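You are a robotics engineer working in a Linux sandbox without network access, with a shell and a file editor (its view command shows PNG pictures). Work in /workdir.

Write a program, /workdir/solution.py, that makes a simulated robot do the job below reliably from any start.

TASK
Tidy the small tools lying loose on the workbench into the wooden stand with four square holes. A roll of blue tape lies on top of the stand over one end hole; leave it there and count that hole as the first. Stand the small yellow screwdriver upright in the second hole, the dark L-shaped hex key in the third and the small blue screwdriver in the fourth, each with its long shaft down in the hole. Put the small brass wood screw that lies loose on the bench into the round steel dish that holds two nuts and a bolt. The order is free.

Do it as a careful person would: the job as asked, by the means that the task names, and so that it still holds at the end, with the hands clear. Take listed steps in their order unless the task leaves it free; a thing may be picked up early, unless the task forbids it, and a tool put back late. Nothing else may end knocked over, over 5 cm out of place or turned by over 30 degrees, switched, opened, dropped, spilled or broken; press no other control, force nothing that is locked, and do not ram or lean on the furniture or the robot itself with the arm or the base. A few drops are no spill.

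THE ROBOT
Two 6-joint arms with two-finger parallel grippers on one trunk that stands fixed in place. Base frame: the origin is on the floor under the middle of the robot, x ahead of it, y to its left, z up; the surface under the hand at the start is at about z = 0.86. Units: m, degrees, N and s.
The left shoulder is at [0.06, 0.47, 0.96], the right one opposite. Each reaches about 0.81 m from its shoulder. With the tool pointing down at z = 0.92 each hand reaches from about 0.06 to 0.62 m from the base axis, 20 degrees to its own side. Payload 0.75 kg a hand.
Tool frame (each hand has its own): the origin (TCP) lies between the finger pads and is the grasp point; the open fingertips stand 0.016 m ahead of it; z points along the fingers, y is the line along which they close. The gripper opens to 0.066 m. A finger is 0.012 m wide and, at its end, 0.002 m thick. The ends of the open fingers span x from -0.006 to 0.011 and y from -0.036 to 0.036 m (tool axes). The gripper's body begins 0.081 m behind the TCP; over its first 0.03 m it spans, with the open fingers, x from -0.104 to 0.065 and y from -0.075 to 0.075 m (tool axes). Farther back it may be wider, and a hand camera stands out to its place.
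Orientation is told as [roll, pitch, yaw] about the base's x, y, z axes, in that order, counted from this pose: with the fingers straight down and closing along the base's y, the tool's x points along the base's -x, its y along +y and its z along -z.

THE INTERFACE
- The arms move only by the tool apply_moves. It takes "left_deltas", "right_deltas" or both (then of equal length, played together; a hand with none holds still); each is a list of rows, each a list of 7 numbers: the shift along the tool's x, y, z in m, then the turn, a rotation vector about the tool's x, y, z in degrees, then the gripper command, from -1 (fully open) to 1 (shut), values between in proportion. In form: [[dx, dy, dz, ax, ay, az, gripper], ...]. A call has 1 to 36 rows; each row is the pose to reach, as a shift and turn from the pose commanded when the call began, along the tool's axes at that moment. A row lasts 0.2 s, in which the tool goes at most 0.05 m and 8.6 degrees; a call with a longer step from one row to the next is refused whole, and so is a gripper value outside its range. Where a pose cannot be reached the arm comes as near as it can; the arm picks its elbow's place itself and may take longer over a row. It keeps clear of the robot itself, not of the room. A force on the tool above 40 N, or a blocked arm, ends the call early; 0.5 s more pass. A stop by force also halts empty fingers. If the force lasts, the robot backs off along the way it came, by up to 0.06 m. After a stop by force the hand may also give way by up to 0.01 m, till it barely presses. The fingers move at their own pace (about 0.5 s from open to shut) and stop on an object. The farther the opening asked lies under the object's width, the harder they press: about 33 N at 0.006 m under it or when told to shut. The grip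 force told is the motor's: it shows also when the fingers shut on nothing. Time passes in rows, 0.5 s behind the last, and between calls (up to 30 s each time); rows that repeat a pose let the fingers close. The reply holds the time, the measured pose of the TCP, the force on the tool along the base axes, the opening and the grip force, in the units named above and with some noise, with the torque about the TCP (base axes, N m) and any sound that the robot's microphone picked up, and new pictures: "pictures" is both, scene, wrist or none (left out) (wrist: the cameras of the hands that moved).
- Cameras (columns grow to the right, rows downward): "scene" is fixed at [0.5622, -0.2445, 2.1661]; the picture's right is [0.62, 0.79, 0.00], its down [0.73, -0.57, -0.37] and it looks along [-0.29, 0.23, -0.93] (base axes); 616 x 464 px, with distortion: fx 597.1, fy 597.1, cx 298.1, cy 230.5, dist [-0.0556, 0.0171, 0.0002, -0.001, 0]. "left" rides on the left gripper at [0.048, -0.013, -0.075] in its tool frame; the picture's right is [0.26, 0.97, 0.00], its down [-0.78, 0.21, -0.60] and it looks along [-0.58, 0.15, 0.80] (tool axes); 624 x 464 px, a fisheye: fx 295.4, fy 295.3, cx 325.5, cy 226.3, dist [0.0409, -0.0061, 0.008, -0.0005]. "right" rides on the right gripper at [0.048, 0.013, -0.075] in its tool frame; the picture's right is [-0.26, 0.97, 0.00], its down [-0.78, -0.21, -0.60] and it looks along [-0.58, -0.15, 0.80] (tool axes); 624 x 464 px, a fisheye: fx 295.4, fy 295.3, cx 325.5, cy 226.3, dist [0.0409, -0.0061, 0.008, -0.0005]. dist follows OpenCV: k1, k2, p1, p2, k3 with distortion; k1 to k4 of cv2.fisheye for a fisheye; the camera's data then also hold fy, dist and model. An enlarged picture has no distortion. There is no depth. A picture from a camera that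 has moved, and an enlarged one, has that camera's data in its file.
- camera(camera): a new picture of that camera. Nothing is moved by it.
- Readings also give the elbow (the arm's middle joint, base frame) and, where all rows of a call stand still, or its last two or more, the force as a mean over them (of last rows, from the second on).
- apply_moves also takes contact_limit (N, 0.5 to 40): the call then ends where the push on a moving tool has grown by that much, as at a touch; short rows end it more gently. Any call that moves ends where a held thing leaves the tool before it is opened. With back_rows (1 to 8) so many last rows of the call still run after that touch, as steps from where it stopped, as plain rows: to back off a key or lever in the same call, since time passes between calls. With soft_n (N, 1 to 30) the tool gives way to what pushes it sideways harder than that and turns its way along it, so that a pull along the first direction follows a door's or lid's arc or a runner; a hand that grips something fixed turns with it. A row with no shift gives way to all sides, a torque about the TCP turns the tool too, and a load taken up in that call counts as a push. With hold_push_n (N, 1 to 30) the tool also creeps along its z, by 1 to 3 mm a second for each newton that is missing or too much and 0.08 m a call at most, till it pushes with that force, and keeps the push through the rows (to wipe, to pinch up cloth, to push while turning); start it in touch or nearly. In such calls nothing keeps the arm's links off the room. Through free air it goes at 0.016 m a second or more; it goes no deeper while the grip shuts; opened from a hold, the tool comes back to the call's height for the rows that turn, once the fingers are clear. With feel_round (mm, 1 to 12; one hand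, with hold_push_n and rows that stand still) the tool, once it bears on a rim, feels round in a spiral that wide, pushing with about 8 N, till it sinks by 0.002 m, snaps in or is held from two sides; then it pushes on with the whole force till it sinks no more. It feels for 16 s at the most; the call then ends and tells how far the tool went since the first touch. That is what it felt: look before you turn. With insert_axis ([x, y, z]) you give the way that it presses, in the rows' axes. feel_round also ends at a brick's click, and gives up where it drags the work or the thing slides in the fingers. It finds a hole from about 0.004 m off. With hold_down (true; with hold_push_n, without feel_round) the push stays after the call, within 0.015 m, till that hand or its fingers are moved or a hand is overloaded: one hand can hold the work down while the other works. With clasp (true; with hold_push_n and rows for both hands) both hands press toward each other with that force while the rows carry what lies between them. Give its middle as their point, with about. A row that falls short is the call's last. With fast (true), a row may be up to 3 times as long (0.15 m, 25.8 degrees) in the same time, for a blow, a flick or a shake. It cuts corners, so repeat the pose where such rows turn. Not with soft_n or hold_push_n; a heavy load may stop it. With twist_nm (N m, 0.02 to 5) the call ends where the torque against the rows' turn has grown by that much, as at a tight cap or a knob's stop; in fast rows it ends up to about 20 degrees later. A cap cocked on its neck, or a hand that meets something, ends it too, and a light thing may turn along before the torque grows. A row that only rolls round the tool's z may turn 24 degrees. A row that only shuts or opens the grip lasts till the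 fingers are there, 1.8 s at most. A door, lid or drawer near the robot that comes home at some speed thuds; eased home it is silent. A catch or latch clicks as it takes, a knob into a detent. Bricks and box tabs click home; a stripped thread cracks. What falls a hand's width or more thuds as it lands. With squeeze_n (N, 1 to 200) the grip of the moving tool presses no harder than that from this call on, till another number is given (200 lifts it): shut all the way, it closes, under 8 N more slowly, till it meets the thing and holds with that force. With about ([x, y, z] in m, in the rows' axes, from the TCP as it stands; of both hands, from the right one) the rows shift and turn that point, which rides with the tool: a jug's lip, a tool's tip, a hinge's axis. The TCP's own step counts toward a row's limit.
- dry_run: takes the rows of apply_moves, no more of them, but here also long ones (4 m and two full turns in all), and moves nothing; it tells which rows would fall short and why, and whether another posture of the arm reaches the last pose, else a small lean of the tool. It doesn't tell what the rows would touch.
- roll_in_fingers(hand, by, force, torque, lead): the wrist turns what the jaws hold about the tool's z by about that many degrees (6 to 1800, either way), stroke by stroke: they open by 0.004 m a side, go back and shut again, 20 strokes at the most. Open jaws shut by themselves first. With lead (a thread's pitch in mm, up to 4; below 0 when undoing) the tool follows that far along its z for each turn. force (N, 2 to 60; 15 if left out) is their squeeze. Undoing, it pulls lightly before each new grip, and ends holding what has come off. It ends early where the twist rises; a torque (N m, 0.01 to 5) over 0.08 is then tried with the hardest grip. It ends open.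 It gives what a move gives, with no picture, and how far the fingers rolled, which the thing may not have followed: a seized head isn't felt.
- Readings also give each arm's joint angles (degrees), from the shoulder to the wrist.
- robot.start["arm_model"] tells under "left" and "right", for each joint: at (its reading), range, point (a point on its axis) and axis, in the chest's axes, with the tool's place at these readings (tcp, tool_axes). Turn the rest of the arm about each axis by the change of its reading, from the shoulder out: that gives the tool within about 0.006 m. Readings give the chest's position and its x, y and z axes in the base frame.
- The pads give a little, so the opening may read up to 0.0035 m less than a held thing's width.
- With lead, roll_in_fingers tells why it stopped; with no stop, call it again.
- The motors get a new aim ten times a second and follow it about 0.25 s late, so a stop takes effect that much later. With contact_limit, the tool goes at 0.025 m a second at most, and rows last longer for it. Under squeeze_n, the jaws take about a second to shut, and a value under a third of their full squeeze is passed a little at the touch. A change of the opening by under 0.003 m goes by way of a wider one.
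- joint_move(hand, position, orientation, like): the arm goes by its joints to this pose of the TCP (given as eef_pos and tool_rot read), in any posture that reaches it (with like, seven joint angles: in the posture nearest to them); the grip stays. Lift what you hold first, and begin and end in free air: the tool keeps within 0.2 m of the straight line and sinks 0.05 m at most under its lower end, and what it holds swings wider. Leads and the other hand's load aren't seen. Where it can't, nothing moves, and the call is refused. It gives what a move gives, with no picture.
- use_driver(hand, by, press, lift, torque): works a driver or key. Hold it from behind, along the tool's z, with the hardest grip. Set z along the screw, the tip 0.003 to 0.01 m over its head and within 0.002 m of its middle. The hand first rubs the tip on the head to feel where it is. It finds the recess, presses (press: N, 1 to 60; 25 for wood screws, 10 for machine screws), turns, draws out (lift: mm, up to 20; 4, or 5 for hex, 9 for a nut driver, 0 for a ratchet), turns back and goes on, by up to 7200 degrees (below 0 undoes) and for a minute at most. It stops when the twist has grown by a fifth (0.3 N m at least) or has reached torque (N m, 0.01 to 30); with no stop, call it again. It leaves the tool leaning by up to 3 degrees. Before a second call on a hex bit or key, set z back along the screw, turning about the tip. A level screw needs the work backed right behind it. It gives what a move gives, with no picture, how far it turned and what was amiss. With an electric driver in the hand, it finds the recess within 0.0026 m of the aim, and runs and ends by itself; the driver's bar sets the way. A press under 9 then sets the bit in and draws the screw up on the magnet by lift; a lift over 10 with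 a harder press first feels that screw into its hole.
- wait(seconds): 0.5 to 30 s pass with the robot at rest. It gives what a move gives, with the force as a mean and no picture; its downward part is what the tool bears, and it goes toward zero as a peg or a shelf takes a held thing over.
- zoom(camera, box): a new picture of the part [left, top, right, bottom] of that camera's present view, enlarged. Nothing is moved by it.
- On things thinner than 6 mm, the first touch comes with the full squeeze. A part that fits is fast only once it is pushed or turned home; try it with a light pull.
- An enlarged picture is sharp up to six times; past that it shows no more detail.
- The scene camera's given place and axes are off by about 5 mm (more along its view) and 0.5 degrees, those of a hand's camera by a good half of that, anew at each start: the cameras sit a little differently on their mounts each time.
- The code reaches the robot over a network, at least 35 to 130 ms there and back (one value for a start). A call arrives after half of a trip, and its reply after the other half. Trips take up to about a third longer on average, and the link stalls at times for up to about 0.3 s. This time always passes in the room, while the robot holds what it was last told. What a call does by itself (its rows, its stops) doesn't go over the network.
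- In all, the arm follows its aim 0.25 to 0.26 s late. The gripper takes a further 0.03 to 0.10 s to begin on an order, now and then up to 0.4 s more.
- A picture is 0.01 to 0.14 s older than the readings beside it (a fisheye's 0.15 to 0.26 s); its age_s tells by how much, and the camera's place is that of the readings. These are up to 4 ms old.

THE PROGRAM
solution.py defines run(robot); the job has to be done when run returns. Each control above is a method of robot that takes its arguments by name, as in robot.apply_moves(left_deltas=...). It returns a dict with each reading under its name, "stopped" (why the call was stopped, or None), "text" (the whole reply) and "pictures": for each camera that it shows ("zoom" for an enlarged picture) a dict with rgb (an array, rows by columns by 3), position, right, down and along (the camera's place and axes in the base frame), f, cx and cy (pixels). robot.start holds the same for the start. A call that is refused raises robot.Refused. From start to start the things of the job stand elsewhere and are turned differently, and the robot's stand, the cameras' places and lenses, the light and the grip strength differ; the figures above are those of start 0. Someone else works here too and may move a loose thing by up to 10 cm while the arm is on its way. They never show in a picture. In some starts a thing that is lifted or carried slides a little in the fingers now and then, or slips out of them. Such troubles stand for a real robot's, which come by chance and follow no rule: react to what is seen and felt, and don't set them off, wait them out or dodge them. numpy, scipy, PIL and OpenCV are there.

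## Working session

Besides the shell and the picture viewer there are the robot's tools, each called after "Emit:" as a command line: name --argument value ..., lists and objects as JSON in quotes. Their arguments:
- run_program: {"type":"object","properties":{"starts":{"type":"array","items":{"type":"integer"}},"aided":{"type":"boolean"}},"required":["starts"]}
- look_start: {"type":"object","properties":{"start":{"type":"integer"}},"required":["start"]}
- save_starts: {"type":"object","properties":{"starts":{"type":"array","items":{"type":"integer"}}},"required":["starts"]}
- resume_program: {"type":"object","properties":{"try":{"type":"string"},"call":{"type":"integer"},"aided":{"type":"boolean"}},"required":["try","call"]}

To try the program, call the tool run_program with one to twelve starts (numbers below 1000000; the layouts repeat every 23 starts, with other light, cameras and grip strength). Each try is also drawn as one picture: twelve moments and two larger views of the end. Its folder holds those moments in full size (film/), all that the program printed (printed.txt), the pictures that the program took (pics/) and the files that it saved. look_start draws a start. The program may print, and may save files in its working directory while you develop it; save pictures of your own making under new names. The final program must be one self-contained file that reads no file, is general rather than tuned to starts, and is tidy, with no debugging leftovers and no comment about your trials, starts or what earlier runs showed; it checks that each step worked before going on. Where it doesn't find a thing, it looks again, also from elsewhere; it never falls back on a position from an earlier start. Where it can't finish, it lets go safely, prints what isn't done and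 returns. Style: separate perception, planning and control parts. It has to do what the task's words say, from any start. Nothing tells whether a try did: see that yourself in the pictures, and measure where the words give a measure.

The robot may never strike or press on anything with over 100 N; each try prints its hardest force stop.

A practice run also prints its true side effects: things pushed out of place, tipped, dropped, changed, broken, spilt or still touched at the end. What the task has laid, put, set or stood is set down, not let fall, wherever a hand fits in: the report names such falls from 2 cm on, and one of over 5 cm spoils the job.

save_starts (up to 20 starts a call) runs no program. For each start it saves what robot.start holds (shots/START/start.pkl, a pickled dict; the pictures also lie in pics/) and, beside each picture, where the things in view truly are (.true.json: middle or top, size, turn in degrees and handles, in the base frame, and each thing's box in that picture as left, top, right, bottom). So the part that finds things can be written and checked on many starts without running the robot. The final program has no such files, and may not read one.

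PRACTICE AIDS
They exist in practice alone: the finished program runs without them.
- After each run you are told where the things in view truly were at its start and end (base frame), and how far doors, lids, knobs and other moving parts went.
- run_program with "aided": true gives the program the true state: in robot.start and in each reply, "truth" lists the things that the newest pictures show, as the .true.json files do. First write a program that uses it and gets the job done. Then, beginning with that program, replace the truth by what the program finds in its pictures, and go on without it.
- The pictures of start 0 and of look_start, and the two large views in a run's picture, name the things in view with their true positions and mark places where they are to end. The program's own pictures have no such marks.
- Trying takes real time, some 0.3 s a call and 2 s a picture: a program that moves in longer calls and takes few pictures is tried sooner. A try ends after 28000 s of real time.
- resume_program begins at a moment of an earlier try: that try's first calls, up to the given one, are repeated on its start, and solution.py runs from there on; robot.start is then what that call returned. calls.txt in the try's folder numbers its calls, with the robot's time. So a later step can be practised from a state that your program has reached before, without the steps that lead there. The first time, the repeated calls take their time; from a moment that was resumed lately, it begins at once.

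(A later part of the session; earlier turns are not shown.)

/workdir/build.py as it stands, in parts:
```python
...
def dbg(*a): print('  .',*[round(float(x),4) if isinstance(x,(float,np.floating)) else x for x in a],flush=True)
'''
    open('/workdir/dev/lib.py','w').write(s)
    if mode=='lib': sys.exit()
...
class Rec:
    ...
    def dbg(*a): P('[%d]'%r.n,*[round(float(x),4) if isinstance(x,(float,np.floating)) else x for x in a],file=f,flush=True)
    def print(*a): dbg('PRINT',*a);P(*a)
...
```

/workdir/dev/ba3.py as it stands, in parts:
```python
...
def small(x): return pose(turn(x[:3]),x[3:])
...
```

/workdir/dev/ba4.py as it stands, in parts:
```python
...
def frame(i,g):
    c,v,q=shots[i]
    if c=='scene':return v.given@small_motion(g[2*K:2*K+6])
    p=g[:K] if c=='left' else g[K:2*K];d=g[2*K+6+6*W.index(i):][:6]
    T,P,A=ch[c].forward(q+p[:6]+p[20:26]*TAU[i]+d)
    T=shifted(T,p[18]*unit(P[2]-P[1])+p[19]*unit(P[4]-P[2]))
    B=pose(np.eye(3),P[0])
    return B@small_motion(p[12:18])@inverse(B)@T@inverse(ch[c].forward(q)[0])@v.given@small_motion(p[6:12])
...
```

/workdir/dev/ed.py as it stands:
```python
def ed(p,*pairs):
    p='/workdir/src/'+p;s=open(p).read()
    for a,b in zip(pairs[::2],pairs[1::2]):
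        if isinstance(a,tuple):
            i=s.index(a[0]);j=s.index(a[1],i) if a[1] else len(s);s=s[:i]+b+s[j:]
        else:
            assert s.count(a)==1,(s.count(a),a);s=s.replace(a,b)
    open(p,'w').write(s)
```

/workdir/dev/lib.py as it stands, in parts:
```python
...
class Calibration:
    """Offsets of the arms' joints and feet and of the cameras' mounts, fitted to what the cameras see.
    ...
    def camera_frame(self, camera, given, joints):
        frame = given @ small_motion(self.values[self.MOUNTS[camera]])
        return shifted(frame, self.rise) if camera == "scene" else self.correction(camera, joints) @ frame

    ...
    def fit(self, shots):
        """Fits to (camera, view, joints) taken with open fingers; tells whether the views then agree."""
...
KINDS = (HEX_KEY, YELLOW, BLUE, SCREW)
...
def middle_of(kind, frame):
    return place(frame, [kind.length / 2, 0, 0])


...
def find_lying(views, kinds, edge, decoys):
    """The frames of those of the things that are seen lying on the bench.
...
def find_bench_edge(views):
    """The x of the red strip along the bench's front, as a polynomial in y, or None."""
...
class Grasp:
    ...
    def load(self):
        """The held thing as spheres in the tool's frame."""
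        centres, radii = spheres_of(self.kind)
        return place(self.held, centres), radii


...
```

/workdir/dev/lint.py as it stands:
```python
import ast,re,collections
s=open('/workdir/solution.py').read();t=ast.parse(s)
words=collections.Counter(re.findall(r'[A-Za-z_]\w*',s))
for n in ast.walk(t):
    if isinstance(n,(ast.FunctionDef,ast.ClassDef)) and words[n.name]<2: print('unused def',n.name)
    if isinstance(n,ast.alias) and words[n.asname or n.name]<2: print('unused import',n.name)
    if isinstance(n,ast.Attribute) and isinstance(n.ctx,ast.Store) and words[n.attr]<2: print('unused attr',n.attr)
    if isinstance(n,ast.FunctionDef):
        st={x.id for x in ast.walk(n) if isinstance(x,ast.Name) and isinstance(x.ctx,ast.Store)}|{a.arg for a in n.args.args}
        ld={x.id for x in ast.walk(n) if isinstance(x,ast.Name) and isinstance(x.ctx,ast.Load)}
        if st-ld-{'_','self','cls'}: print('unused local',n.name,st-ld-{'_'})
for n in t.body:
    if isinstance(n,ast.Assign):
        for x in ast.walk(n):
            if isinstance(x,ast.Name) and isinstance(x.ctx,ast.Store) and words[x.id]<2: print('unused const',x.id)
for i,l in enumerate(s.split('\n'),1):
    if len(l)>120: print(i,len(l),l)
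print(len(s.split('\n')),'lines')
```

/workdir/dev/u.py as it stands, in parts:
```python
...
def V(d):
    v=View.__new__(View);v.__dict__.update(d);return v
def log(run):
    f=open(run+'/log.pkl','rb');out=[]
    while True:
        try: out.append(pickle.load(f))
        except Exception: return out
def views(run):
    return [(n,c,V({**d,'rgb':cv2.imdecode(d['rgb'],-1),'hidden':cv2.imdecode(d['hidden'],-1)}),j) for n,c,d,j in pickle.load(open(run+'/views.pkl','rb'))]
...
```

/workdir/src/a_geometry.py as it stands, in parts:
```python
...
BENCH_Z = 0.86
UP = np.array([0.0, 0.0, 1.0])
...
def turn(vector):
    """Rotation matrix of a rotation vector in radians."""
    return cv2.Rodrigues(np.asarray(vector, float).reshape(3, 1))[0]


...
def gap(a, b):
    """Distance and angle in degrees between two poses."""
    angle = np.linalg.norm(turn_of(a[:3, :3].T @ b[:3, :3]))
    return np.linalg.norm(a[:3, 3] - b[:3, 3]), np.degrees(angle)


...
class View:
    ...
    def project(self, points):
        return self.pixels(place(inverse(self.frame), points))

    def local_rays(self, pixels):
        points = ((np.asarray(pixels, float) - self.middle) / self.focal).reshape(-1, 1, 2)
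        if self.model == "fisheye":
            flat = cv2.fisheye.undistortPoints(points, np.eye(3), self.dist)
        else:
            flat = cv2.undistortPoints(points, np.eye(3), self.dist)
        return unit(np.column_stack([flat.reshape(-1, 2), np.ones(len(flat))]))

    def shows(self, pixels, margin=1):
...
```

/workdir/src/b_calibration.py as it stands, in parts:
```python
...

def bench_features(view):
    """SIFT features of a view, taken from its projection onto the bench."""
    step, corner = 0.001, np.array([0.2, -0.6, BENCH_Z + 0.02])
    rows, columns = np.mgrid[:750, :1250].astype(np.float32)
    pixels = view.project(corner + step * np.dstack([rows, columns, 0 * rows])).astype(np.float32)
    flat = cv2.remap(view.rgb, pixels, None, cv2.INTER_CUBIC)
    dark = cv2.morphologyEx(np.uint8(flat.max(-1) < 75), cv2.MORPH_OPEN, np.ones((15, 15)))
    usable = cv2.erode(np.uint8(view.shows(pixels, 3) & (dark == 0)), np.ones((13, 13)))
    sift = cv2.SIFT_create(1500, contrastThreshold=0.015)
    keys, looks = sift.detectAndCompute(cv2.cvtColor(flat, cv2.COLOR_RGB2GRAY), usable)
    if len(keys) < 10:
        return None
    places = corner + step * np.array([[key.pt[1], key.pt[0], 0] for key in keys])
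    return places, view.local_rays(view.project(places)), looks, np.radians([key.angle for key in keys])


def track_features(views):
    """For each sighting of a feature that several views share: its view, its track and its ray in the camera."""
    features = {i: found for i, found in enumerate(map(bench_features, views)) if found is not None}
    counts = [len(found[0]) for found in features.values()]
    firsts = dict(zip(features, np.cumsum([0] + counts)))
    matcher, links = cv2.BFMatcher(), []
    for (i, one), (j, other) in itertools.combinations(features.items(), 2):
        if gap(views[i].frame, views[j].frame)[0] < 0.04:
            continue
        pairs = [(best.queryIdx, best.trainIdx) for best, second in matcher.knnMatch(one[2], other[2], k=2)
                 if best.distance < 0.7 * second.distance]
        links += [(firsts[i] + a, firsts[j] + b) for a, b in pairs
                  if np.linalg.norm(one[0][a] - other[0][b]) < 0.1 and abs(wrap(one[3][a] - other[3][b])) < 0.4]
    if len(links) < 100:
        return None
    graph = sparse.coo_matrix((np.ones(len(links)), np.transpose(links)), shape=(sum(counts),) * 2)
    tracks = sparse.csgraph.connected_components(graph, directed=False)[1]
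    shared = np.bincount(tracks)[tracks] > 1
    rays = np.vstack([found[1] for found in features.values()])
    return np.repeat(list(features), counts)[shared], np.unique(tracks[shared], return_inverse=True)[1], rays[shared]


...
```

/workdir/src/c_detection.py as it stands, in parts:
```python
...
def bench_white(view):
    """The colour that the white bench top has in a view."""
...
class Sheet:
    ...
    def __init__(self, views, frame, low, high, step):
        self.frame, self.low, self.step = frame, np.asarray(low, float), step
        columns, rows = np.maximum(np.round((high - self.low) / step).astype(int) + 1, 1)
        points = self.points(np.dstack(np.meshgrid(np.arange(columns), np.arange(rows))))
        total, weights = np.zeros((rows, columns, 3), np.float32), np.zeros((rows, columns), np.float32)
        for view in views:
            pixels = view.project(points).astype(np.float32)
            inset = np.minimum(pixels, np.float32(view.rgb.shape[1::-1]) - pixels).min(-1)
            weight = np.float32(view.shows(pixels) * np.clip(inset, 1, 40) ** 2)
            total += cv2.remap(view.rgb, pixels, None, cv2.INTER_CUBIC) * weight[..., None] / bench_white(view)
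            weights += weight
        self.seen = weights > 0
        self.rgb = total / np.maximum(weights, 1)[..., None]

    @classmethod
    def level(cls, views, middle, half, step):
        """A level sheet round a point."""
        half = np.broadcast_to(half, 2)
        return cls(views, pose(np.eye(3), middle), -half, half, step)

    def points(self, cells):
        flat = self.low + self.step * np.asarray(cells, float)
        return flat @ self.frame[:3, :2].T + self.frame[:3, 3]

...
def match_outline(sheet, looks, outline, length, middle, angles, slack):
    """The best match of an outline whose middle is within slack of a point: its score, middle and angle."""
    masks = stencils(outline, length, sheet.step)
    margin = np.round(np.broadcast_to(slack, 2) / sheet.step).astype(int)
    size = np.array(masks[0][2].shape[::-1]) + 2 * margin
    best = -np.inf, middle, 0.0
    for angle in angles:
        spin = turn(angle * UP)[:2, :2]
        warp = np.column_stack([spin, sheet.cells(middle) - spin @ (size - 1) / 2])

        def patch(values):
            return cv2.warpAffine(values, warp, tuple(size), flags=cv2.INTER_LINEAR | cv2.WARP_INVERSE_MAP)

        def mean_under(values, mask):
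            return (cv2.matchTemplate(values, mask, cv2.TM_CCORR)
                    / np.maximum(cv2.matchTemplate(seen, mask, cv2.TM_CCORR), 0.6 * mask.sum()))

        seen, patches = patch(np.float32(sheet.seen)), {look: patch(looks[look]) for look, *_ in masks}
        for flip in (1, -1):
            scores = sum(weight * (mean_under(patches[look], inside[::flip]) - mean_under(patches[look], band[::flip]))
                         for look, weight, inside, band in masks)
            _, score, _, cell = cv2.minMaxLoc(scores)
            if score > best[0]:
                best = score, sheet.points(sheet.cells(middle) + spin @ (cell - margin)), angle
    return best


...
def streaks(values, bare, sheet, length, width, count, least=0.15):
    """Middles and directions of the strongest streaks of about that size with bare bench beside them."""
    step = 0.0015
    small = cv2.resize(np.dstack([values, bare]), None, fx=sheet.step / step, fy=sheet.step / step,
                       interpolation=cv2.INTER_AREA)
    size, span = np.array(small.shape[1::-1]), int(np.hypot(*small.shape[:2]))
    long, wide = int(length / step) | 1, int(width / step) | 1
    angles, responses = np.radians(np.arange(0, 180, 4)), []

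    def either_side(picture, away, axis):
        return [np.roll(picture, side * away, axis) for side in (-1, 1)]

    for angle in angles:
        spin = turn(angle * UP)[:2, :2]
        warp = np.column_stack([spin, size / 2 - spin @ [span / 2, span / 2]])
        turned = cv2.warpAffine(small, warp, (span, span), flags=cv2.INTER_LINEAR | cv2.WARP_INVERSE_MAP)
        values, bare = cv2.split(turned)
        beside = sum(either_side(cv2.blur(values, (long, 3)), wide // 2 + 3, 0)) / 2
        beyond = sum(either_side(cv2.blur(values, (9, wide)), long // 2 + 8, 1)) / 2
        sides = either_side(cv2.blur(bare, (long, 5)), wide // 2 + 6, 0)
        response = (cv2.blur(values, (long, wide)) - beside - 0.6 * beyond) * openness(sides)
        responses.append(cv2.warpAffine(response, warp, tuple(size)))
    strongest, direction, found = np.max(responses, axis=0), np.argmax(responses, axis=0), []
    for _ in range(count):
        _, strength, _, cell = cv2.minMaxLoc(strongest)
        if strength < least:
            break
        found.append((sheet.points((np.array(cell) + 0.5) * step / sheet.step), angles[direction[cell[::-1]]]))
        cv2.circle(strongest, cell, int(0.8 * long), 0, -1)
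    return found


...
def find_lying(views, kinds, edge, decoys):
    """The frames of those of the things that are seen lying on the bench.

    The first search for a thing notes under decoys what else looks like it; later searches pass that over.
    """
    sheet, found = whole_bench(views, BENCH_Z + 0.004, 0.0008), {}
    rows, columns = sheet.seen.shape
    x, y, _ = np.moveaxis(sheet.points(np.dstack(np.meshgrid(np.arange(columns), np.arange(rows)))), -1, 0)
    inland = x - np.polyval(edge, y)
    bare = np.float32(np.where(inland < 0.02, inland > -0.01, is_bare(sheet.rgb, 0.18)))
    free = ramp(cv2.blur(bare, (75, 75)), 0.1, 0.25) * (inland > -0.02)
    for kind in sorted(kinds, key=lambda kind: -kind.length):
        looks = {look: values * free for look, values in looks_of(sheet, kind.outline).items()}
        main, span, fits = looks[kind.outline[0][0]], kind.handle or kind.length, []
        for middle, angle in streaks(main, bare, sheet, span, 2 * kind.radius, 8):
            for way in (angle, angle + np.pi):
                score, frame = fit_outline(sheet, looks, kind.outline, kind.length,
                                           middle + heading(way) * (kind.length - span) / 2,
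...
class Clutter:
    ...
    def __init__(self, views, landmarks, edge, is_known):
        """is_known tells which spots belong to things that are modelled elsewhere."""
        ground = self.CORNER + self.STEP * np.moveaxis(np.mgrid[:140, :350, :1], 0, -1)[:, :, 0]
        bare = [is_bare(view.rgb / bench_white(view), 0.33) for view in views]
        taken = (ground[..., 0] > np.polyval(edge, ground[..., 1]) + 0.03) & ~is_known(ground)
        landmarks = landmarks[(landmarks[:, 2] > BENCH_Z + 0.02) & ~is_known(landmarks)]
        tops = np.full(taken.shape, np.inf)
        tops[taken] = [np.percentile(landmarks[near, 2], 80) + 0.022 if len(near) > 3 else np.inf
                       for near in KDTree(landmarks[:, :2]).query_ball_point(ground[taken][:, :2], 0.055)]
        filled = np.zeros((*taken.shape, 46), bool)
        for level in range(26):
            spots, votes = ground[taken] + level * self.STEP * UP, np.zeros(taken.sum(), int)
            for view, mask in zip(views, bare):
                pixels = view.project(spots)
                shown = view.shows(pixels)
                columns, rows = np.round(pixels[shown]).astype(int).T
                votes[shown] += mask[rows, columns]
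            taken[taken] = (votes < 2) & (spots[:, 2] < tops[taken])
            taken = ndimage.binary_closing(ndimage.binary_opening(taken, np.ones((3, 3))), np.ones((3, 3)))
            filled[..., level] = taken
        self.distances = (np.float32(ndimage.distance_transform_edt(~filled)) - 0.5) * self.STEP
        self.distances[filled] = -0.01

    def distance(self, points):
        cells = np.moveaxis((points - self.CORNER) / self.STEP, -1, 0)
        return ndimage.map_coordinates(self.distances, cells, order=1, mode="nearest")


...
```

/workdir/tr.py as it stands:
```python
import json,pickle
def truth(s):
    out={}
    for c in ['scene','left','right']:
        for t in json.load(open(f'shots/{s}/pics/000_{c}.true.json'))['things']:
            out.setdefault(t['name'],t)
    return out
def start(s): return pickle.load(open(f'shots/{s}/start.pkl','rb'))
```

```bash
cd /workdir && cp -r src /tmp/src_before_mem && cat > /tmp/e6.py <<'EOF'
import sys;sys.path.insert(0,'/workdir/dev')
from ed import ed
ed('a_geometry.py','''    def local_rays(self, pixels):
''','''    def project_grid(self, points_of, columns, rows):
        """Pixels of all cells of a grid, interpolated from every fourth; points_of tells where cells lie."""
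        cells = np.dstack(np.meshgrid(np.arange(0, columns + 4, 4), np.arange(0, rows + 4, 4)))
        return cv2.warpAffine(np.float32(self.project(points_of(cells))), 4 * np.eye(2, 3), (columns, rows))

    def local_rays(self, pixels):
''')
ed('b_calibration.py',('def bench_features(view):','def track_features'),'''def bench_features(view):
    """SIFT features of a view, taken strip by strip from its projection onto the bench."""
    def points_of(cells):
        return [0.2, -0.6, BENCH_Z + 0.02] + cells @ [[0, 0.001, 0], [0.001, 0, 0]]

    pixels = view.project_grid(points_of, 1250, 750)
    flat = cv2.remap(view.rgb, pixels, None, cv2.INTER_CUBIC)
    dark = cv2.morphologyEx(np.uint8(flat.max(-1) < 75), cv2.MORPH_OPEN, np.ones((15, 15)))
    usable = cv2.erode(np.uint8(view.shows(pixels, 3) & (dark == 0)), np.ones((13, 13)))
    sift, found = cv2.SIFT_create(contrastThreshold=0.015), []
    for start in range(0, 1250, 320):
        strip = slice(max(start - 48, 0), start + 320 + 48)
        keys, looks = sift.detectAndCompute(cv2.cvtColor(flat[:, strip], cv2.COLOR_RGB2GRAY), usable[:, strip])
        found += [(key.response, (strip.start + key.pt[0], key.pt[1]), looks[i], key.angle)
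                  for i, key in enumerate(keys) if start <= strip.start + key.pt[0] < start + 320]
    if len(found) < 10:
        return None
    _, cells, looks, angles = map(np.array, zip(*sorted(found, key=lambda feature: -feature[0])[:1200]))
    return points_of(cells), view.local_rays(view.project(points_of(cells))), looks, np.radians(angles)


''')
ed('c_detection.py',('        points = self.points(np.dstack(np.meshgrid(np.arange(columns), np.arange(rows))))','    @classmethod'),
'''        self.rgb, weights = np.zeros((rows, columns, 3), np.float32), np.zeros((rows, columns), np.float32)
        for view in views:
            pixels = view.project_grid(self.points, columns, rows)
            shown = view.shows(pixels)
            for part in ndimage.find_objects(np.uint8(shown)):
                inset = np.minimum(pixels[part], np.float32(view.rgb.shape[1::-1]) - pixels[part]).min(-1)
                weight = np.float32(shown[part] * np.clip(inset, 1, 40) ** 2)
                colours = cv2.remap(view.rgb, pixels[part], None, cv2.INTER_CUBIC) / bench_white(view)
                self.rgb[part] += colours * weight[..., None]
                weights[part] += weight
        self.seen = weights > 0
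        self.rgb /= np.maximum(weights, 1)[..., None]

''','''    angles, responses = np.radians(np.arange(0, 180, 4)), []
''','''    strongest, direction, found = np.zeros(small.shape[:2], np.float32), np.zeros(small.shape[:2]), []
''','''    for angle in angles:
        spin = turn(angle * UP)[:2, :2]
        warp = np.column_stack([spin, size / 2''','''    for angle in np.radians(np.arange(0, 180, 4)):
        spin = turn(angle * UP)[:2, :2]
        warp = np.column_stack([spin, size / 2''','''        responses.append(cv2.warpAffine(response, warp, tuple(size)))
    strongest, direction, found = np.max(responses, axis=0), np.argmax(responses, axis=0), []
''','''        response = cv2.warpAffine(response, warp, tuple(size))
        direction[response > strongest], strongest = angle, np.maximum(response, strongest)
''','angles[direction[cell[::-1]]]','direction[cell[::-1]]',
'''    rows, columns = sheet.seen.shape
    x, y, _ = np.moveaxis(sheet.points(np.dstack(np.meshgrid(np.arange(columns), np.arange(rows)))), -1, 0)
    inland = x - np.polyval(edge, y)
''','''    x, y = [first + sheet.step * np.arange(count) for first, count in zip(sheet.points([0, 0]), sheet.seen.T.shape)]
    inland = np.float32(x) - np.float32(np.polyval(edge, y))[:, None]
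''','''        filled = np.zeros((*taken.shape, 46), bool)
''','''        levels = np.arange(46, dtype=np.float32)
        steps_away = np.full((*taken.shape, len(levels)), 1000, np.float32)
''',('            filled[..., level] = taken','    def distance(self, points):'),
'''            beside = cv2.distanceTransform(np.uint8(~taken), cv2.DIST_L2, cv2.DIST_MASK_PRECISE)
            steps_away = np.minimum(steps_away, np.hypot(beside[..., None], levels - level))
        self.distances = np.where(steps_away > 0, (steps_away - 0.5) * self.STEP, np.float32(-0.01))

''')
EOF
python /tmp/e6.py && python build.py lib && python dev/mem.py
```

```text
base 81
114 (462, 616, 3)
features before 164 peak 220 after 178 cpu 0.4
fit before 178 peak 254 after 238 cpu 21.5
stand before 238 peak 240 after 240 cpu 2.9
dish before 240 peak 249 after 249 cpu 1.3
edge before 249 peak 249 after 249 cpu 0.5
lying before 249 peak 290 after 214 cpu 14.0
clutter before 214 peak 234 after 234 cpu 3.7
[0.407 0.072 0.95 ] [0.322 0.387 0.902] [0.004 0.204] [(array([ 0.355, -0.316,  0.869]), np.float64(-125.0)), (array([0.252, 0.066, 0.87 ]), np.float64(49.0)), (array([ 0.262, -0.061,  0.863]), np.float64(134.0)), (array([0.327, 0.16 , 0.863]), np.float64(-4.5))] [-1.061 -0.309 -0.091  4.63  -2.386  0.242 -0.463  0.159 -0.326  0.503 -1.675  2.714] [0.   0.   1.04]
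```

```bash
cd /workdir && python -m cProfile -s tottime dev/mem.py 2>&1 | sed -n '1,32p' | cut -c1-130
```

```text
base 83
114 (462, 616, 3)
features before 167 peak 240 after 207 cpu 0.5
fit before 207 peak 256 after 242 cpu 23.7
stand before 242 peak 244 after 244 cpu 3.1
dish before 244 peak 248 after 248 cpu 1.2
edge before 248 peak 248 after 248 cpu 0.5
lying before 248 peak 290 after 239 cpu 13.5
clutter before 239 peak 250 after 242 cpu 3.9
[0.407 0.072 0.95 ] [0.322 0.387 0.902] [0.004 0.204] [(array([ 0.355, -0.316,  0.869]), np.float64(-125.0)), (array([0.252, 0.066
         3163561 function calls (3146402 primitive calls) in 52.120 seconds

   Ordered by: internal time

   ncalls  tottime  percall  cumtime  percall filename:lineno(function)
      132   10.653    0.081   10.653    0.081 {method 'detectAndCompute' of 'cv2.Feature2D' objects}
     5472    7.824    0.001    7.824    0.001 {matchTemplate}
    66521    5.444    0.000    5.444    0.000 {method 'reduce' of 'numpy.ufunc' objects}
      450    4.549    0.010    4.549    0.010 {method 'knnMatch' of 'cv2.DescriptorMatcher' objects}
     1781    4.071    0.002    4.071    0.002 {warpAffine}
      721    1.635    0.002    1.635    0.002 {blur}
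      975    1.597    0.002    2.485    0.003 lib.py:147(shows)
    20474    1.579    0.000    3.232    0.000 lib.py:177(forward)
   139377    1.330    0.000    1.330    0.000 {Rodrigues}
       12    1.102    0.092    1.320    0.110 lib.py:321(equations)
      123    1.092    0.009    1.092    0.009 {remap}
        1    0.615    0.615    3.994    3.994 lib.py:841(__init__)
     1902    0.590    0.000    0.657    0.000 lib.py:112(pixels)
       11    0.547    0.050    3.738    0.340 lib.py:463(__init__)
     1080    0.431    0.000    0.462    0.000 numeric.py:1219(roll)
        4    0.424    0.106    6.659    1.665 lib.py:613(streaks)
       64    0.290    0.005    0.290    0.005 {imdecode}
```

```bash
cd /workdir && cat > dev/reg.py <<'EOF'
from u import *
import re
for a in sys.argv[1:]:
    run='/workdir/runs/'+a;txt=open(run+'/dbg.txt').read();out=[]
    lib.dbg=lambda *a:out.append(a)
    raw=pickle.load(open(run+'/views.pkl','rb'));n=[k for k,c,v,j in raw if c=='scene'][0]+10
    cal=Calibration(pickle.load(open(run+'/log.pkl','rb'))[2])
    shots=[(c,V({**d,'rgb':cv2.imdecode(d['rgb'],-1),'hidden':cv2.imdecode(d['hidden'],-1)}),j) for k,c,d,j in raw if k<n];del raw
    old=[v.frame.copy() for c,v,j in shots]
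    for c,v,j in shots: v.frame=cal.camera_frame(c,v.given,j)
    ok=cal.fit(shots);ov=[v for c,v,j in shots if c=='scene']
    g=np.array([gap(o,v.frame) for o,(c,v,j) in zip(old,shots) if c!='scene']).max(0)
    ly=find_lying(ov,KINDS,find_bench_edge(ov),{})
    was=[np.array(b.split(),float) for b in re.findall(r'found [\d.]+ \[(.*?)\]',txt)[:4]]
    print(a,ok,out[0][1],'was',re.search(r'calibration (\[.*?\])',txt)[1],'cam mm/deg',g*[1000,1],'found mm',[round(1000*np.linalg.norm(middle_of(k,f)-w)) for (k,f),w in zip(ly.items(),was)],flush=True)
EOF
(python dev/reg.py 010_start20 011_start59 011_start47 012_start66 012_start88 > /tmp/r1.txt &  python dev/reg.py 015_start85 015_start95 015_start82 012_start78 011_start61 > /tmp/r2.txt; wait); cat /tmp/r1.txt /tmp/r2.txt; python build.py final && python dev/lint.py
```

```text
010_start20 True [(1993, 0.87), (3808, 0.94), (1715, 0.96)] was [(2011, 0.87), (3327, 0.94), (1547, 0.95)] cam mm/deg [0.175 0.031] found mm [0, 0, 1, 0]
011_start59 True [(1993, 0.85), (4842, 0.95), (1424, 0.95)] was [(1997, 0.84), (4444, 0.95), (1389, 0.95)] cam mm/deg [0.12 0.02] found mm [0, 0, 0, 0]
011_start47 True [(1716, 0.82), (2801, 0.89), (703, 0.93)] was [(1740, 0.81), (2547, 0.9), (654, 0.93)] cam mm/deg [0.14  0.026] found mm [0, 1, 0, 0]
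012_start66 True [(2168, 0.87), (3661, 0.95), (1741, 0.96)] was [(2094, 0.87), (2612, 0.93), (1330, 0.96)] cam mm/deg [0.216 0.036] found mm [1, 0, 1, 1]
012_start88 True [(1671, 0.84), (4405, 0.95), (2095, 0.97)] was [(1597, 0.84), (3681, 0.94), (1848, 0.97)] cam mm/deg [0.39  0.041] found mm [0, 0, 0, 1]
015_start85 True [(2457, 0.86), (2815, 0.91), (1540, 0.97)] was [(2391, 0.86), (2616, 0.91), (1458, 0.97)] cam mm/deg [0.154 0.029] found mm [1, 0, 0, 0]
015_start95 True [(2660, 0.88), (3432, 0.92), (1166, 0.96)] was [(1854, 0.87), (2850, 0.92), (920, 0.95)] cam mm/deg [0.422 0.049] found mm [0, 0, 0, 0]
015_start82 True [(2574, 0.86), (2865, 0.92), (1369, 0.92)] was [(1906, 0.85), (2793, 0.92), (1169, 0.92)] cam mm/deg [0.409 0.04 ] found mm [1, 0, 0, 0]
012_start78 True [(2683, 0.88), (4477, 0.94), (1728, 0.95)] was [(2434, 0.87), (3788, 0.94), (1526, 0.95)] cam mm/deg [0.163 0.023] found mm [0, 1, 1, 0]
011_start61 True [(1684, 0.86), (3527, 0.93), (1813, 0.95)] was [(1674, 0.86), (2789, 0.92), (1565, 0.94)] cam mm/deg [0.132 0.025] found mm [1, 1, 0, 0]
1884 lines
```

```bash
cd /workdir && ls runs | tail -2 && python build.py final && python -c "import solution" && md5sum solution.py && grep -c -i -E "dbg|truth|open\(" solution.py
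```

```text
015_start98
015_start99
77336c03fdee8191ebd3a00225478224  solution.py
0
```

Emit:
run_program --starts '[100,101,102,103,104,105,106,107,108,109,110,111]'

```text
start 100: the program ran to its end; ended at 513 s after 291 calls; force stops 0; side effects: none; picture: runs/016_start100/film.png
truly, at the start (base frame, m): blue screwdriver middle [0.27, -0.24, 0.868], turned 91.0 degrees; fourth hole of the tool stand top [0.4, -0.076, 0.872], turned -90.0 degrees; stout hex key middle [0.286, 0.024, 0.863], turned -8.0 degrees; third hole of the tool stand top [0.4, -0.009, 0.872], turned -90.0 degrees; yellow screwdriver middle [0.25, 0.139, 0.87], turned 55.0 degrees; second hole of the tool stand top [0.4, 0.058, 0.872], turned -90.0 degrees; brass wood screw middle [0.371, 0.263, 0.863], turned -42.0 degrees; steel parts dish middle [0.317, 0.403, 0.881], turned -129.0 degrees; insulating tape middle [0.4, 0.125, 0.959], turned -90.0 degrees; tool stand middle [0.4, 0.03, 0.905], turned -90.0 degrees; bolt middle [0.334, 0.389, 0.883], turned -129.0 degrees; nut middle [0.295, 0.401, 0.878], turned -119.0 degrees; nail middle [0.505, -0.13, 0.946], slid to 0.0 (shut 0.0, open 0.029); nut middle [0.311, 0.424, 0.878], turned -124.0 degrees; oilstone middle [0.502, 0.33, 0.876], turned -90.0 degrees; left screw middle [0.505, 0.095, 0.917], turned to -1080.0 degrees (shut -1080.0, open 0.0)
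truly, at the end (base frame, m): blue screwdriver middle [0.395, -0.082, 0.949], turned 56.0 degrees; fourth hole of the tool stand top [0.4, -0.076, 0.872], turned -90.0 degrees; stout hex key middle [0.406, 0.003, 0.918], turned -10.0 degrees; third hole of the tool stand top [0.4, -0.009, 0.872], turned -90.0 degrees; yellow screwdriver middle [0.404, 0.057, 0.944], turned -179.0 degrees; brass wood screw middle [0.333, 0.426, 0.877], turned -120.0 degrees; steel parts dish middle [0.317, 0.403, 0.881], turned -129.0 degrees; vice jaw middle [0.202, -0.73, 0.93], slid to 0.0 (shut 0.0, open 0.08); big screwdriver middle [0.205, 0.692, 0.896], turned -172.0 degrees; maroon screwdriver middle [0.226, 0.712, 0.889], turned -172.0 degrees; oak chisel middle [0.238, 0.766, 0.901], turned 21.0 degrees; long chisel middle [0.248, 0.692, 0.887], turned 180.0 degrees; vice screw bar middle [0.128, -0.73, 0.906], turned to 0.0 degrees (shut 0.0, open 200.0); orange pliers middle [0.262, 0.794, 0.899], turned -155.0 degrees; orange pliers handle middle [0.244, 0.794, 0.898], turned to 0.0 degrees (shut 0.0, open 28.0); wide chisel middle [0.235, 0.746, 0.882], turned 178.0 degrees
truly, parts that move: nail slides from 0 (shut) to 29 (open) mm: 0 at the start, 0 to 0 on the way, 0 at the end; left screw turns from -1080 (shut) to 0 (open) degrees: -1080 at the start, -1080 to -1080 on the way, -1080 at the end; right screw turns from -1080 (shut) to 0 (open) degrees: 0 at the start, 0 to 0 on the way, 0 at the end; vice jaw slides from 0 (shut) to 80 (open) mm: 0 at the start, 0 to 0 on the way, 0 at the end; vice screw bar turns from 0 (shut) to 200 (open) degrees: 0 at the start, 0 to 0 on the way, 0 at the end; orange pliers handle turns from 0 (shut) to 28 (open) degrees: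 0 at the start, 0 to 0 on the way, 0 at the end; left screw thread slides from -8 (shut) to 0 (open) mm: -7.5 at the start, -7.5 to -7.5 on the way, -7.5 at the end
Everything is put away.

start 101: the program ran to its end; ended at 440 s after 362 calls; force stops 0; side effects: none; picture: runs/016_start101/film.png
truly, at the start (base frame, m): blue screwdriver middle [0.399, -0.31, 0.868], turned 7.0 degrees; stout hex key middle [0.354, 0.027, 0.863], turned 116.0 degrees; yellow screwdriver middle [0.307, 0.224, 0.87], turned -126.0 degrees; brass wood screw middle [0.553, 0.191, 0.863], turned -177.0 degrees; steel parts dish middle [0.332, 0.441, 0.881], turned -50.0 degrees; insulating tape middle [0.45, 0.125, 0.959], turned -90.0 degrees; tool stand middle [0.45, 0.03, 0.905], turned -90.0 degrees; nut middle [0.33, 0.418, 0.878], turned -40.0 degrees; nut middle [0.311, 0.439, 0.878], turned -45.0 degrees; bolt middle [0.349, 0.455, 0.883], turned -50.0 degrees; left screw middle [0.555, 0.095, 0.917], turned to -1080.0 degrees (shut -1080.0, open 0.0); nail middle [0.555, -0.13, 0.946], slid to 0.0 (shut 0.0, open 0.029); oilstone middle [0.552, 0.33, 0.876], turned -90.0 degrees; right screw middle [0.555, 0.015, 0.909], turned to 0.0 degrees (shut -1080.0, open 0.0); beech block with a brass plate middle [0.555, 0.055, 0.883], turned -90.0 degrees; pine block middle [0.555, -0.185, 0.895], turned -90.0 degrees
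truly, at the end (base frame, m): blue screwdriver middle [0.456, -0.07, 0.949], turned -138.0 degrees; stout hex key middle [0.458, 0.004, 0.919], turned -10.0 degrees; yellow screwdriver middle [0.446, 0.058, 0.944], turned -1.0 degrees; steel parts dish middle [0.332, 0.441, 0.881], turned -50.0 degrees; vice jaw middle [0.252, -0.73, 0.93], slid to 0.0 (shut 0.0, open 0.08); vice screw bar middle [0.178, -0.73, 0.906], turned to 0.0 degrees (shut 0.0, open 200.0); big screwdriver middle [0.255, 0.692, 0.896], turned -172.0 degrees; split chisel handle middle [0.215, 0.721, 0.884], turned 6.0 degrees; oak chisel middle [0.288, 0.766, 0.901], turned 21.0 degrees; maroon screwdriver middle [0.276, 0.712, 0.889], turned -172.0 degrees; long chisel middle [0.298, 0.692, 0.887], turned 180.0 degrees; ash tool handle middle [0.163, 0.782, 0.896], turned -78.0 degrees; wide chisel middle [0.285, 0.746, 0.882], turned 178.0 degrees; orange pliers middle [0.312, 0.794, 0.899], turned -155.0 degrees; orange pliers handle middle [0.294, 0.794, 0.898], turned to 0.0 degrees (shut 0.0, open 28.0); tool tub middle [0.284, 0.8, 0.902], turned -90.0 degrees
truly, parts that move: left screw turns from -1080 (shut) to 0 (open) degrees: -1080 at the start, -1080 to -1080 on the way, -1080 at the end; nail slides from 0 (shut) to 29 (open) mm: 0 at the start, 0 to 0 on the way, 0 at the end; right screw turns from -1080 (shut) to 0 (open) degrees: 0 at the start, 0 to 0 on the way, 0 at the end; left screw thread slides from -8 (shut) to 0 (open) mm: -7.5 at the start, -7.5 to -7.5 on the way, -7.5 at the end; vice jaw slides from 0 (shut) to 80 (open) mm: 0 at the start, 0 to 0 on the way, 0 at the end; vice screw bar turns from 0 (shut) to 200 (open) degrees: 0 at the start, 0 to 0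 on the way, 0 at the end; orange pliers handle turns from 0 (shut) to 28 (open) degrees: 0 at the start, 0 to 0 on the way, 0 at the end
Mishap: no hand can get at the brass screw.
Mishap: no hand can get at the brass screw.
Mishap: no hand can get at the brass screw.
Mishap: no hand can get at the brass screw.
Mishap: no hand can get at the brass screw.
Mishap: no hand can get at the brass screw.
Mishap: no hand can get at the brass screw.
Mishap: no hand can get at the brass screw.
Mishap: no hand can get at the brass screw.
Mishap: no hand can get at the brass screw.
Mishap: no hand can get at the brass screw.
Mishap: no hand can get at the brass screw.
Not put away: brass screw.

start 102: the program ran to its end; ended at 480 s after 278 calls; force stops 0; side effects: none; picture: runs/016_start102/film.png
truly, at the start (base frame, m): blue screwdriver middle [0.469, -0.304, 0.868], turned 88.0 degrees; stout hex key middle [0.353, 0.176, 0.863], turned 80.0 degrees; yellow screwdriver middle [0.293, 0.13, 0.87], turned 98.0 degrees; brass wood screw middle [0.477, 0.225, 0.863], turned -107.0 degrees; steel parts dish middle [0.335, 0.473, 0.881], turned -138.0 degrees; insulating tape middle [0.45, 0.125, 0.959], turned -90.0 degrees; tool stand middle [0.45, 0.03, 0.905], turned -90.0 degrees; bolt middle [0.35, 0.457, 0.883], turned -138.0 degrees; left screw middle [0.555, 0.095, 0.917], turned to -1080.0 degrees (shut -1080.0, open 0.0); oilstone middle [0.552, 0.33, 0.876], turned -90.0 degrees; nail middle [0.555, -0.13, 0.946], slid to 0.0 (shut 0.0, open 0.029); nut middle [0.312, 0.474, 0.878], turned -128.0 degrees; right screw middle [0.555, 0.015, 0.909], turned to 0.0 degrees (shut -1080.0, open 0.0); nut middle [0.332, 0.494, 0.878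], turned -133.0 degrees; beech block with a brass plate middle [0.555, 0.055, 0.883], turned -90.0 degrees; pine block middle [0.555, -0.185, 0.895], turned -90.0 degrees
truly, at the end (base frame, m): blue screwdriver middle [0.456, -0.082, 0.948], turned 149.0 degrees; stout hex key middle [0.458, 0.005, 0.919], turned -9.0 degrees; yellow screwdriver middle [0.454, 0.058, 0.944], turned -178.0 degrees; brass wood screw middle [0.354, 0.498, 0.877], turned 80.0 degrees; steel parts dish middle [0.335, 0.473, 0.881], turned -138.0 degrees; vice jaw middle [0.253, -0.73, 0.93], slid to 0.0 (shut 0.0, open 0.08); vice screw bar middle [0.178, -0.73, 0.906], turned to 0.0 degrees (shut 0.0, open 200.0); big screwdriver middle [0.255, 0.692, 0.896], turned -172.0 degrees; oak chisel middle [0.288, 0.766, 0.901], turned 21.0 degrees; split chisel handle middle [0.215, 0.721, 0.884], turned 6.0 degrees; long chisel middle [0.298, 0.692, 0.887], turned 180.0 degrees; ash tool handle middle [0.163, 0.782, 0.896], turned -78.0 degrees; wide chisel middle [0.285, 0.746, 0.882], turned 178.0 degrees; stubby screwdriver middle [0.191, 0.818, 0.886], turned 97.0 degrees; orange pliers middle [0.311, 0.794, 0.899], turned -155.0 degrees; orange pliers handle middle [0.294, 0.794, 0.898], turned to 0.0 degrees (shut 0.0, open 28.0)
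truly, parts that move: left screw turns from -1080 (shut) to 0 (open) degrees: -1080 at the start, -1080 to -1080 on the way, -1080 at the end; nail slides from 0 (shut) to 29 (open) mm: 0 at the start, 0 to 0 on the way, 0 at the end; right screw turns from -1080 (shut) to 0 (open) degrees: 0 at the start, 0 to 0 on the way, 0 at the end; left screw thread slides from -8 (shut) to 0 (open) mm: -7.5 at the start, -7.5 to -7.5 on the way, -7.5 at the end; vice jaw slides from 0 (shut) to 80 (open) mm: 0 at the start, 0 to 0 on the way, 0 at the end; vice screw bar turns from 0 (shut) to 200 (open) degrees: 0 at the start, 0 to 0 on the way, 0 at the end; orange pliers handle turns from 0 (shut) to 28 (open) degrees: 0 at the start, 0 to 0 on the way, 0 at the end
Mishap: the hex key is not where it was seen.
Everything is put away.

start 103: the program ran to its end; ended at 484 s after 278 calls; force stops 0; side effects: none; picture: runs/016_start103/film.png
truly, at the start (base frame, m): blue screwdriver middle [0.29, -0.385, 0.868], turned -136.0 degrees; stout hex key middle [0.283, -0.082, 0.863], turned 161.0 degrees; yellow screwdriver middle [0.25, 0.09, 0.87], turned -58.0 degrees; second hole of the tool stand top [0.4, 0.008, 0.872], turned -90.0 degrees; brass wood screw middle [0.361, 0.176, 0.863], turned -16.0 degrees; steel parts dish middle [0.31, 0.313, 0.881], turned 71.0 degrees; insulating tape middle [0.4, 0.075, 0.959], turned -90.0 degrees; tool stand middle [0.4, -0.02, 0.905], turned -90.0 degrees; nail middle [0.505, -0.18, 0.946], slid to 0.0 (shut 0.0, open 0.029); nut middle [0.323, 0.296, 0.878], turned 76.0 degrees; bolt middle [0.289, 0.32, 0.883], turned 71.0 degrees; left screw middle [0.505, 0.045, 0.917], turned to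 -1080.0 degrees (shut -1080.0, open 0.0); nut middle [0.33, 0.323, 0.878], turned 81.0 degrees; right screw middle [0.505, -0.035, 0.909], turned to 0.0 degrees (shut -1080.0, open 0.0); pine block middle [0.505, -0.235, 0.895], turned -90.0 degrees; beech block with a brass plate middle [0.505, 0.005, 0.883], turned -90.0 degrees
truly, at the end (base frame, m): blue screwdriver middle [0.395, -0.131, 0.949], turned 48.0 degrees; yellow screwdriver middle [0.396, 0.008, 0.944], turned 1.0 degrees; second hole of the tool stand top [0.4, 0.008, 0.872], turned -90.0 degrees; brass wood screw middle [0.311, 0.32, 0.877], turned 80.0 degrees; steel parts dish middle [0.31, 0.313, 0.881], turned 71.0 degrees; vice jaw middle [0.202, -0.78, 0.93], slid to 0.0 (shut 0.0, open 0.08); big screwdriver middle [0.205, 0.642, 0.896], turned -172.0 degrees; oak chisel middle [0.238, 0.716, 0.901], turned 21.0 degrees; orange pliers middle [0.262, 0.744, 0.899], turned -155.0 degrees; maroon screwdriver middle [0.226, 0.662, 0.889], turned -172.0 degrees; orange pliers handle middle [0.244, 0.744, 0.898], turned to 0.0 degrees (shut 0.0, open 28.0); rusty bolster middle [0.262, 0.776, 0.906], turned 179.0 degrees; long chisel middle [0.248, 0.642, 0.887], turned 180.0 degrees; tool tub middle [0.234, 0.75, 0.902], turned -90.0 degrees; wide chisel middle [0.235, 0.696, 0.882], turned 178.0 degrees; split chisel handle middle [0.165, 0.671, 0.884], turned 6.0 degrees
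truly, parts that move: nail slides from 0 (shut) to 29 (open) mm: 0 at the start, 0 to 0 on the way, 0 at the end; left screw turns from -1080 (shut) to 0 (open) degrees: -1080 at the start, -1080 to -1080 on the way, -1080 at the end; right screw turns from -1080 (shut) to 0 (open) degrees: 0 at the start, 0 to 0 on the way, 0 at the end; vice jaw slides from 0 (shut) to 80 (open) mm: 0 at the start, 0 to 0 on the way, 0 at the end; orange pliers handle turns from 0 (shut) to 28 (open) degrees: 0 at the start, 0 to 0 on the way, 0 at the end; vice screw bar turns from 0 (shut) to 200 (open) degrees: 0 at the start, 0 to 0 on the way, 0 at the end; left screw thread slides from -8 (shut) to 0 (open) mm: -7.5 at the start, -7.5 to -7.5 on the way, -7.5 at the end
Mishap: a move was stopped: stopped in row 11 (right hand): the held thing left the tool; the commanded pose is now the measured one.
Everything is put away.

start 104: the program ran to its end; ended at 606 s after 361 calls; force stops 0; side effects: none; picture: runs/016_start104/film.png
truly, at the start (base frame, m): blue screwdriver middle [0.372, -0.177, 0.868], turned 146.0 degrees; fourth hole of the tool stand top [0.45, -0.076, 0.872], turned -90.0 degrees; stout hex key middle [0.373, 0.154, 0.863], turned 70.0 degrees; yellow screwdriver middle [0.288, 0.199, 0.87], turned -64.0 degrees; brass wood screw middle [0.444, 0.288, 0.863], turned -105.0 degrees; steel parts dish middle [0.356, 0.448, 0.881], turned 123.0 degrees; nut middle [0.378, 0.448, 0.878], turned 128.0 degrees; bolt middle [0.337, 0.436, 0.883], turned 123.0 degrees; nut middle [0.361, 0.47, 0.878], turned 133.0 degrees; oilstone middle [0.552, 0.33, 0.876], turned -90.0 degrees; insulating tape middle [0.45, 0.125, 0.959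], turned -90.0 degrees; wedge carton middle [0.621, 0.543, 0.918], turned -111.0 degrees; paring chisel middle [0.635, 0.31, 0.87], turned 84.0 degrees; vice jaw middle [0.253, -0.73, 0.93], slid to 0.0 (shut 0.0, open 0.08); timber wedge middle [0.637, 0.58, 0.875], turned -23.0 degrees; mortar lump middle [0.514, -0.536, 0.865], turned 10.0 degrees
truly, at the end (base frame, m): blue screwdriver middle [0.456, -0.082, 0.949], turned 130.0 degrees; stout hex key middle [0.455, -0.007, 0.919], turned -52.0 degrees; yellow screwdriver middle [0.453, 0.054, 0.943], turned 159.0 degrees; brass wood screw middle [0.376, 0.424, 0.877], turned 140.0 degrees; steel parts dish middle [0.356, 0.448, 0.881], turned 123.0 degrees; vice jaw middle [0.253, -0.73, 0.93], slid to 0.0 (shut 0.0, open 0.08); big screwdriver middle [0.255, 0.692, 0.896], turned -172.0 degrees; vice screw bar middle [0.178, -0.73, 0.906], turned to 0.0 degrees (shut 0.0, open 200.0); oak chisel middle [0.288, 0.766, 0.901], turned 21.0 degrees; split chisel handle middle [0.215, 0.721, 0.884], turned 6.0 degrees; maroon screwdriver middle [0.276, 0.712, 0.889], turned -172.0 degrees; long chisel middle [0.298, 0.692, 0.887], turned 180.0 degrees; ash tool handle middle [0.163, 0.782, 0.896], turned -78.0 degrees; wide chisel middle [0.285, 0.746, 0.882], turned 178.0 degrees; orange pliers middle [0.311, 0.794, 0.899], turned -155.0 degrees; orange pliers handle middle [0.294, 0.794, 0.898], turned to 0.0 degrees (shut 0.0, open 28.0)
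truly, parts that move: vice jaw slides from 0 (shut) to 80 (open) mm: 0 at the start, 0 to 0 on the way, 0 at the end; left screw turns from -1080 (shut) to 0 (open) degrees: -1080 at the start, -1080 to -1080 on the way, -1080 at the end; right screw turns from -1080 (shut) to 0 (open) degrees: 0 at the start, 0 to 0 on the way, 0 at the end; nail slides from 0 (shut) to 29 (open) mm: 0 at the start, 0 to 0 on the way, 0 at the end; vice screw bar turns from 0 (shut) to 200 (open) degrees: 0 at the start, 0 to 0 on the way, 0 at the end; left screw thread slides from -8 (shut) to 0 (open) mm: -7.5 at the start, -7.5 to -7.5 on the way, -7.5 at the end; orange pliers handle turns from 0 (shut) to 28 (open) degrees: 0 at the start, 0 to 0 on the way, 0 at the end
Mishap: a move was stopped: stopped in row 10 (left hand): the held thing left the tool; the commanded pose is now the measured one.
Everything is put away.

start 105: the program ran to its end; ended at 651 s after 367 calls; force stops 0; side effects: none; picture: runs/016_start105/film.png
truly, at the start (base frame, m): blue screwdriver middle [0.278, -0.233, 0.868], turned 84.0 degrees; fourth hole of the tool stand top [0.45, -0.026, 0.872], turned -90.0 degrees; stout hex key middle [0.316, 0.081, 0.863], turned 13.0 degrees; third hole of the tool stand top [0.45, 0.041, 0.872], turned -90.0 degrees; yellow screwdriver middle [0.298, 0.155, 0.87], turned -175.0 degrees; second hole of the tool stand top [0.45, 0.108, 0.872], turned -90.0 degrees; brass wood screw middle [0.471, 0.319, 0.863], turned 21.0 degrees; steel parts dish middle [0.354, 0.515, 0.881], turned 116.0 degrees; insulating tape middle [0.45, 0.175, 0.959], turned -90.0 degrees; tool stand middle [0.45, 0.08, 0.905], turned -90.0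 degrees; left screw middle [0.555, 0.145, 0.917], turned to -1080.0 degrees (shut -1080.0, open 0.0); vice jaw middle [0.253, -0.68, 0.93], slid to 0.0 (shut 0.0, open 0.08); bolt middle [0.334, 0.505, 0.883], turned 116.0 degrees; oilstone middle [0.552, 0.38, 0.876], turned -90.0 degrees; beech block with a brass plate middle [0.555, 0.105, 0.883], turned -90.0 degrees; nut middle [0.375, 0.512, 0.878], turned 121.0 degrees
truly, at the end (base frame, m): blue screwdriver middle [0.456, -0.026, 0.949], turned -180.0 degrees; fourth hole of the tool stand top [0.45, -0.026, 0.872], turned -90.0 degrees; stout hex key middle [0.457, 0.056, 0.919], turned -4.0 degrees; third hole of the tool stand top [0.45, 0.041, 0.872], turned -90.0 degrees; yellow screwdriver middle [0.446, 0.108, 0.944], turned -1.0 degrees; brass wood screw middle [0.335, 0.539, 0.877], turned -60.0 degrees; steel parts dish middle [0.354, 0.515, 0.881], turned 116.0 degrees; vice jaw middle [0.253, -0.68, 0.93], slid to 0.0 (shut 0.0, open 0.08); vice screw bar middle [0.178, -0.68, 0.906], turned to 0.0 degrees (shut 0.0, open 200.0); big screwdriver middle [0.255, 0.742, 0.896], turned -172.0 degrees; long chisel middle [0.298, 0.742, 0.887], turned 180.0 degrees; maroon screwdriver middle [0.276, 0.762, 0.889], turned -172.0 degrees; split chisel handle middle [0.215, 0.771, 0.884], turned 6.0 degrees; oak chisel middle [0.288, 0.816, 0.901], turned 21.0 degrees; wide chisel middle [0.285, 0.796, 0.882], turned 178.0 degrees; ash tool handle middle [0.163, 0.832, 0.896], turned -78.0 degrees
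truly, parts that move: left screw turns from -1080 (shut) to 0 (open) degrees: -1080 at the start, -1080 to -1080 on the way, -1080 at the end; vice jaw slides from 0 (shut) to 80 (open) mm: 0 at the start, 0 to 0 on the way, 0 at the end; right screw turns from -1080 (shut) to 0 (open) degrees: 0 at the start, 0 to 0 on the way, 0 at the end; nail slides from 0 (shut) to 29 (open) mm: 0 at the start, 0 to 0 on the way, 0 at the end; left screw thread slides from -8 (shut) to 0 (open) mm: -7.5 at the start, -7.5 to -7.5 on the way, -7.5 at the end; vice screw bar turns from 0 (shut) to 200 (open) degrees: 0 at the start, 0 to 0 on the way, 0 at the end
Mishap: the hex key is not where it was seen.
Everything is put away.

start 106: the program ran to its end; ended at 589 s after 350 calls; force stops 0; side effects: none; picture: runs/016_start106/film.png
truly, at the start (base frame, m): blue screwdriver middle [0.378, -0.267, 0.868], turned 85.0 degrees; fourth hole of the tool stand top [0.45, -0.126, 0.872], turned -90.0 degrees; stout hex key middle [0.335, -0.147, 0.863], turned -10.0 degrees; third hole of the tool stand top [0.45, -0.059, 0.872], turned -90.0 degrees; yellow screwdriver middle [0.315, 0.106, 0.87], turned 137.0 degrees; second hole of the tool stand top [0.45, 0.008, 0.872], turned -90.0 degrees; brass wood screw middle [0.324, 0.188, 0.863], turned 171.0 degrees; steel parts dish middle [0.347, 0.354, 0.881], turned 15.0 degrees; insulating tape middle [0.45, 0.075, 0.959], turned -90.0 degrees; tool stand middle [0.45, -0.02, 0.905], turned -90.0 degrees; nut middle [0.34, 0.333, 0.878], turned 20.0 degrees; nut middle [0.367, 0.342, 0.878], turned 25.0 degrees; bolt middle [0.342, 0.375, 0.883], turned 15.0 degrees; nail middle [0.555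, -0.18, 0.946], slid to 0.0 (shut 0.0, open 0.029); left screw middle [0.555, 0.045, 0.917], turned to -1080.0 degrees (shut -1080.0, open 0.0); right screw middle [0.555, -0.035, 0.909], turned to 0.0 degrees (shut -1080.0, open 0.0)
truly, at the end (base frame, m): blue screwdriver middle [0.445, -0.131, 0.949], turned 51.0 degrees; fourth hole of the tool stand top [0.45, -0.126, 0.872], turned -90.0 degrees; stout hex key middle [0.457, -0.048, 0.919], turned -25.0 degrees; yellow screwdriver middle [0.446, 0.004, 0.944], turned 53.0 degrees; second hole of the tool stand top [0.45, 0.008, 0.872], turned -90.0 degrees; brass wood screw middle [0.319, 0.343, 0.877], turned 120.0 degrees; steel parts dish middle [0.347, 0.354, 0.881], turned 15.0 degrees; vice jaw middle [0.252, -0.78, 0.93], slid to 0.0 (shut 0.0, open 0.08); big screwdriver middle [0.255, 0.642, 0.896], turned -172.0 degrees; oak chisel middle [0.288, 0.716, 0.901], turned 21.0 degrees; ash tool handle middle [0.163, 0.732, 0.896], turned -78.0 degrees; vice screw bar middle [0.178, -0.78, 0.906], turned to 0.0 degrees (shut 0.0, open 200.0); split chisel handle middle [0.215, 0.671, 0.884], turned 6.0 degrees; maroon screwdriver middle [0.276, 0.662, 0.889], turned -172.0 degrees; wide chisel middle [0.285, 0.696, 0.882], turned 178.0 degrees; long chisel middle [0.298, 0.642, 0.887], turned 180.0 degrees
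truly, parts that move: nail slides from 0 (shut) to 29 (open) mm: 0 at the start, 0 to 0 on the way, 0 at the end; left screw turns from -1080 (shut) to 0 (open) degrees: -1080 at the start, -1080 to -1080 on the way, -1080 at the end; right screw turns from -1080 (shut) to 0 (open) degrees: 0 at the start, 0 to 0 on the way, 0 at the end; vice jaw slides from 0 (shut) to 80 (open) mm: 0 at the start, 0 to 0 on the way, 0 at the end; vice screw bar turns from 0 (shut) to 200 (open) degrees: 0 at the start, 0 to 0 on the way, 0 at the end
Everything is put away.

start 107: the program ran to its end; ended at 547 s after 310 calls; force stops 0; side effects: none; picture: runs/016_start107/film.png
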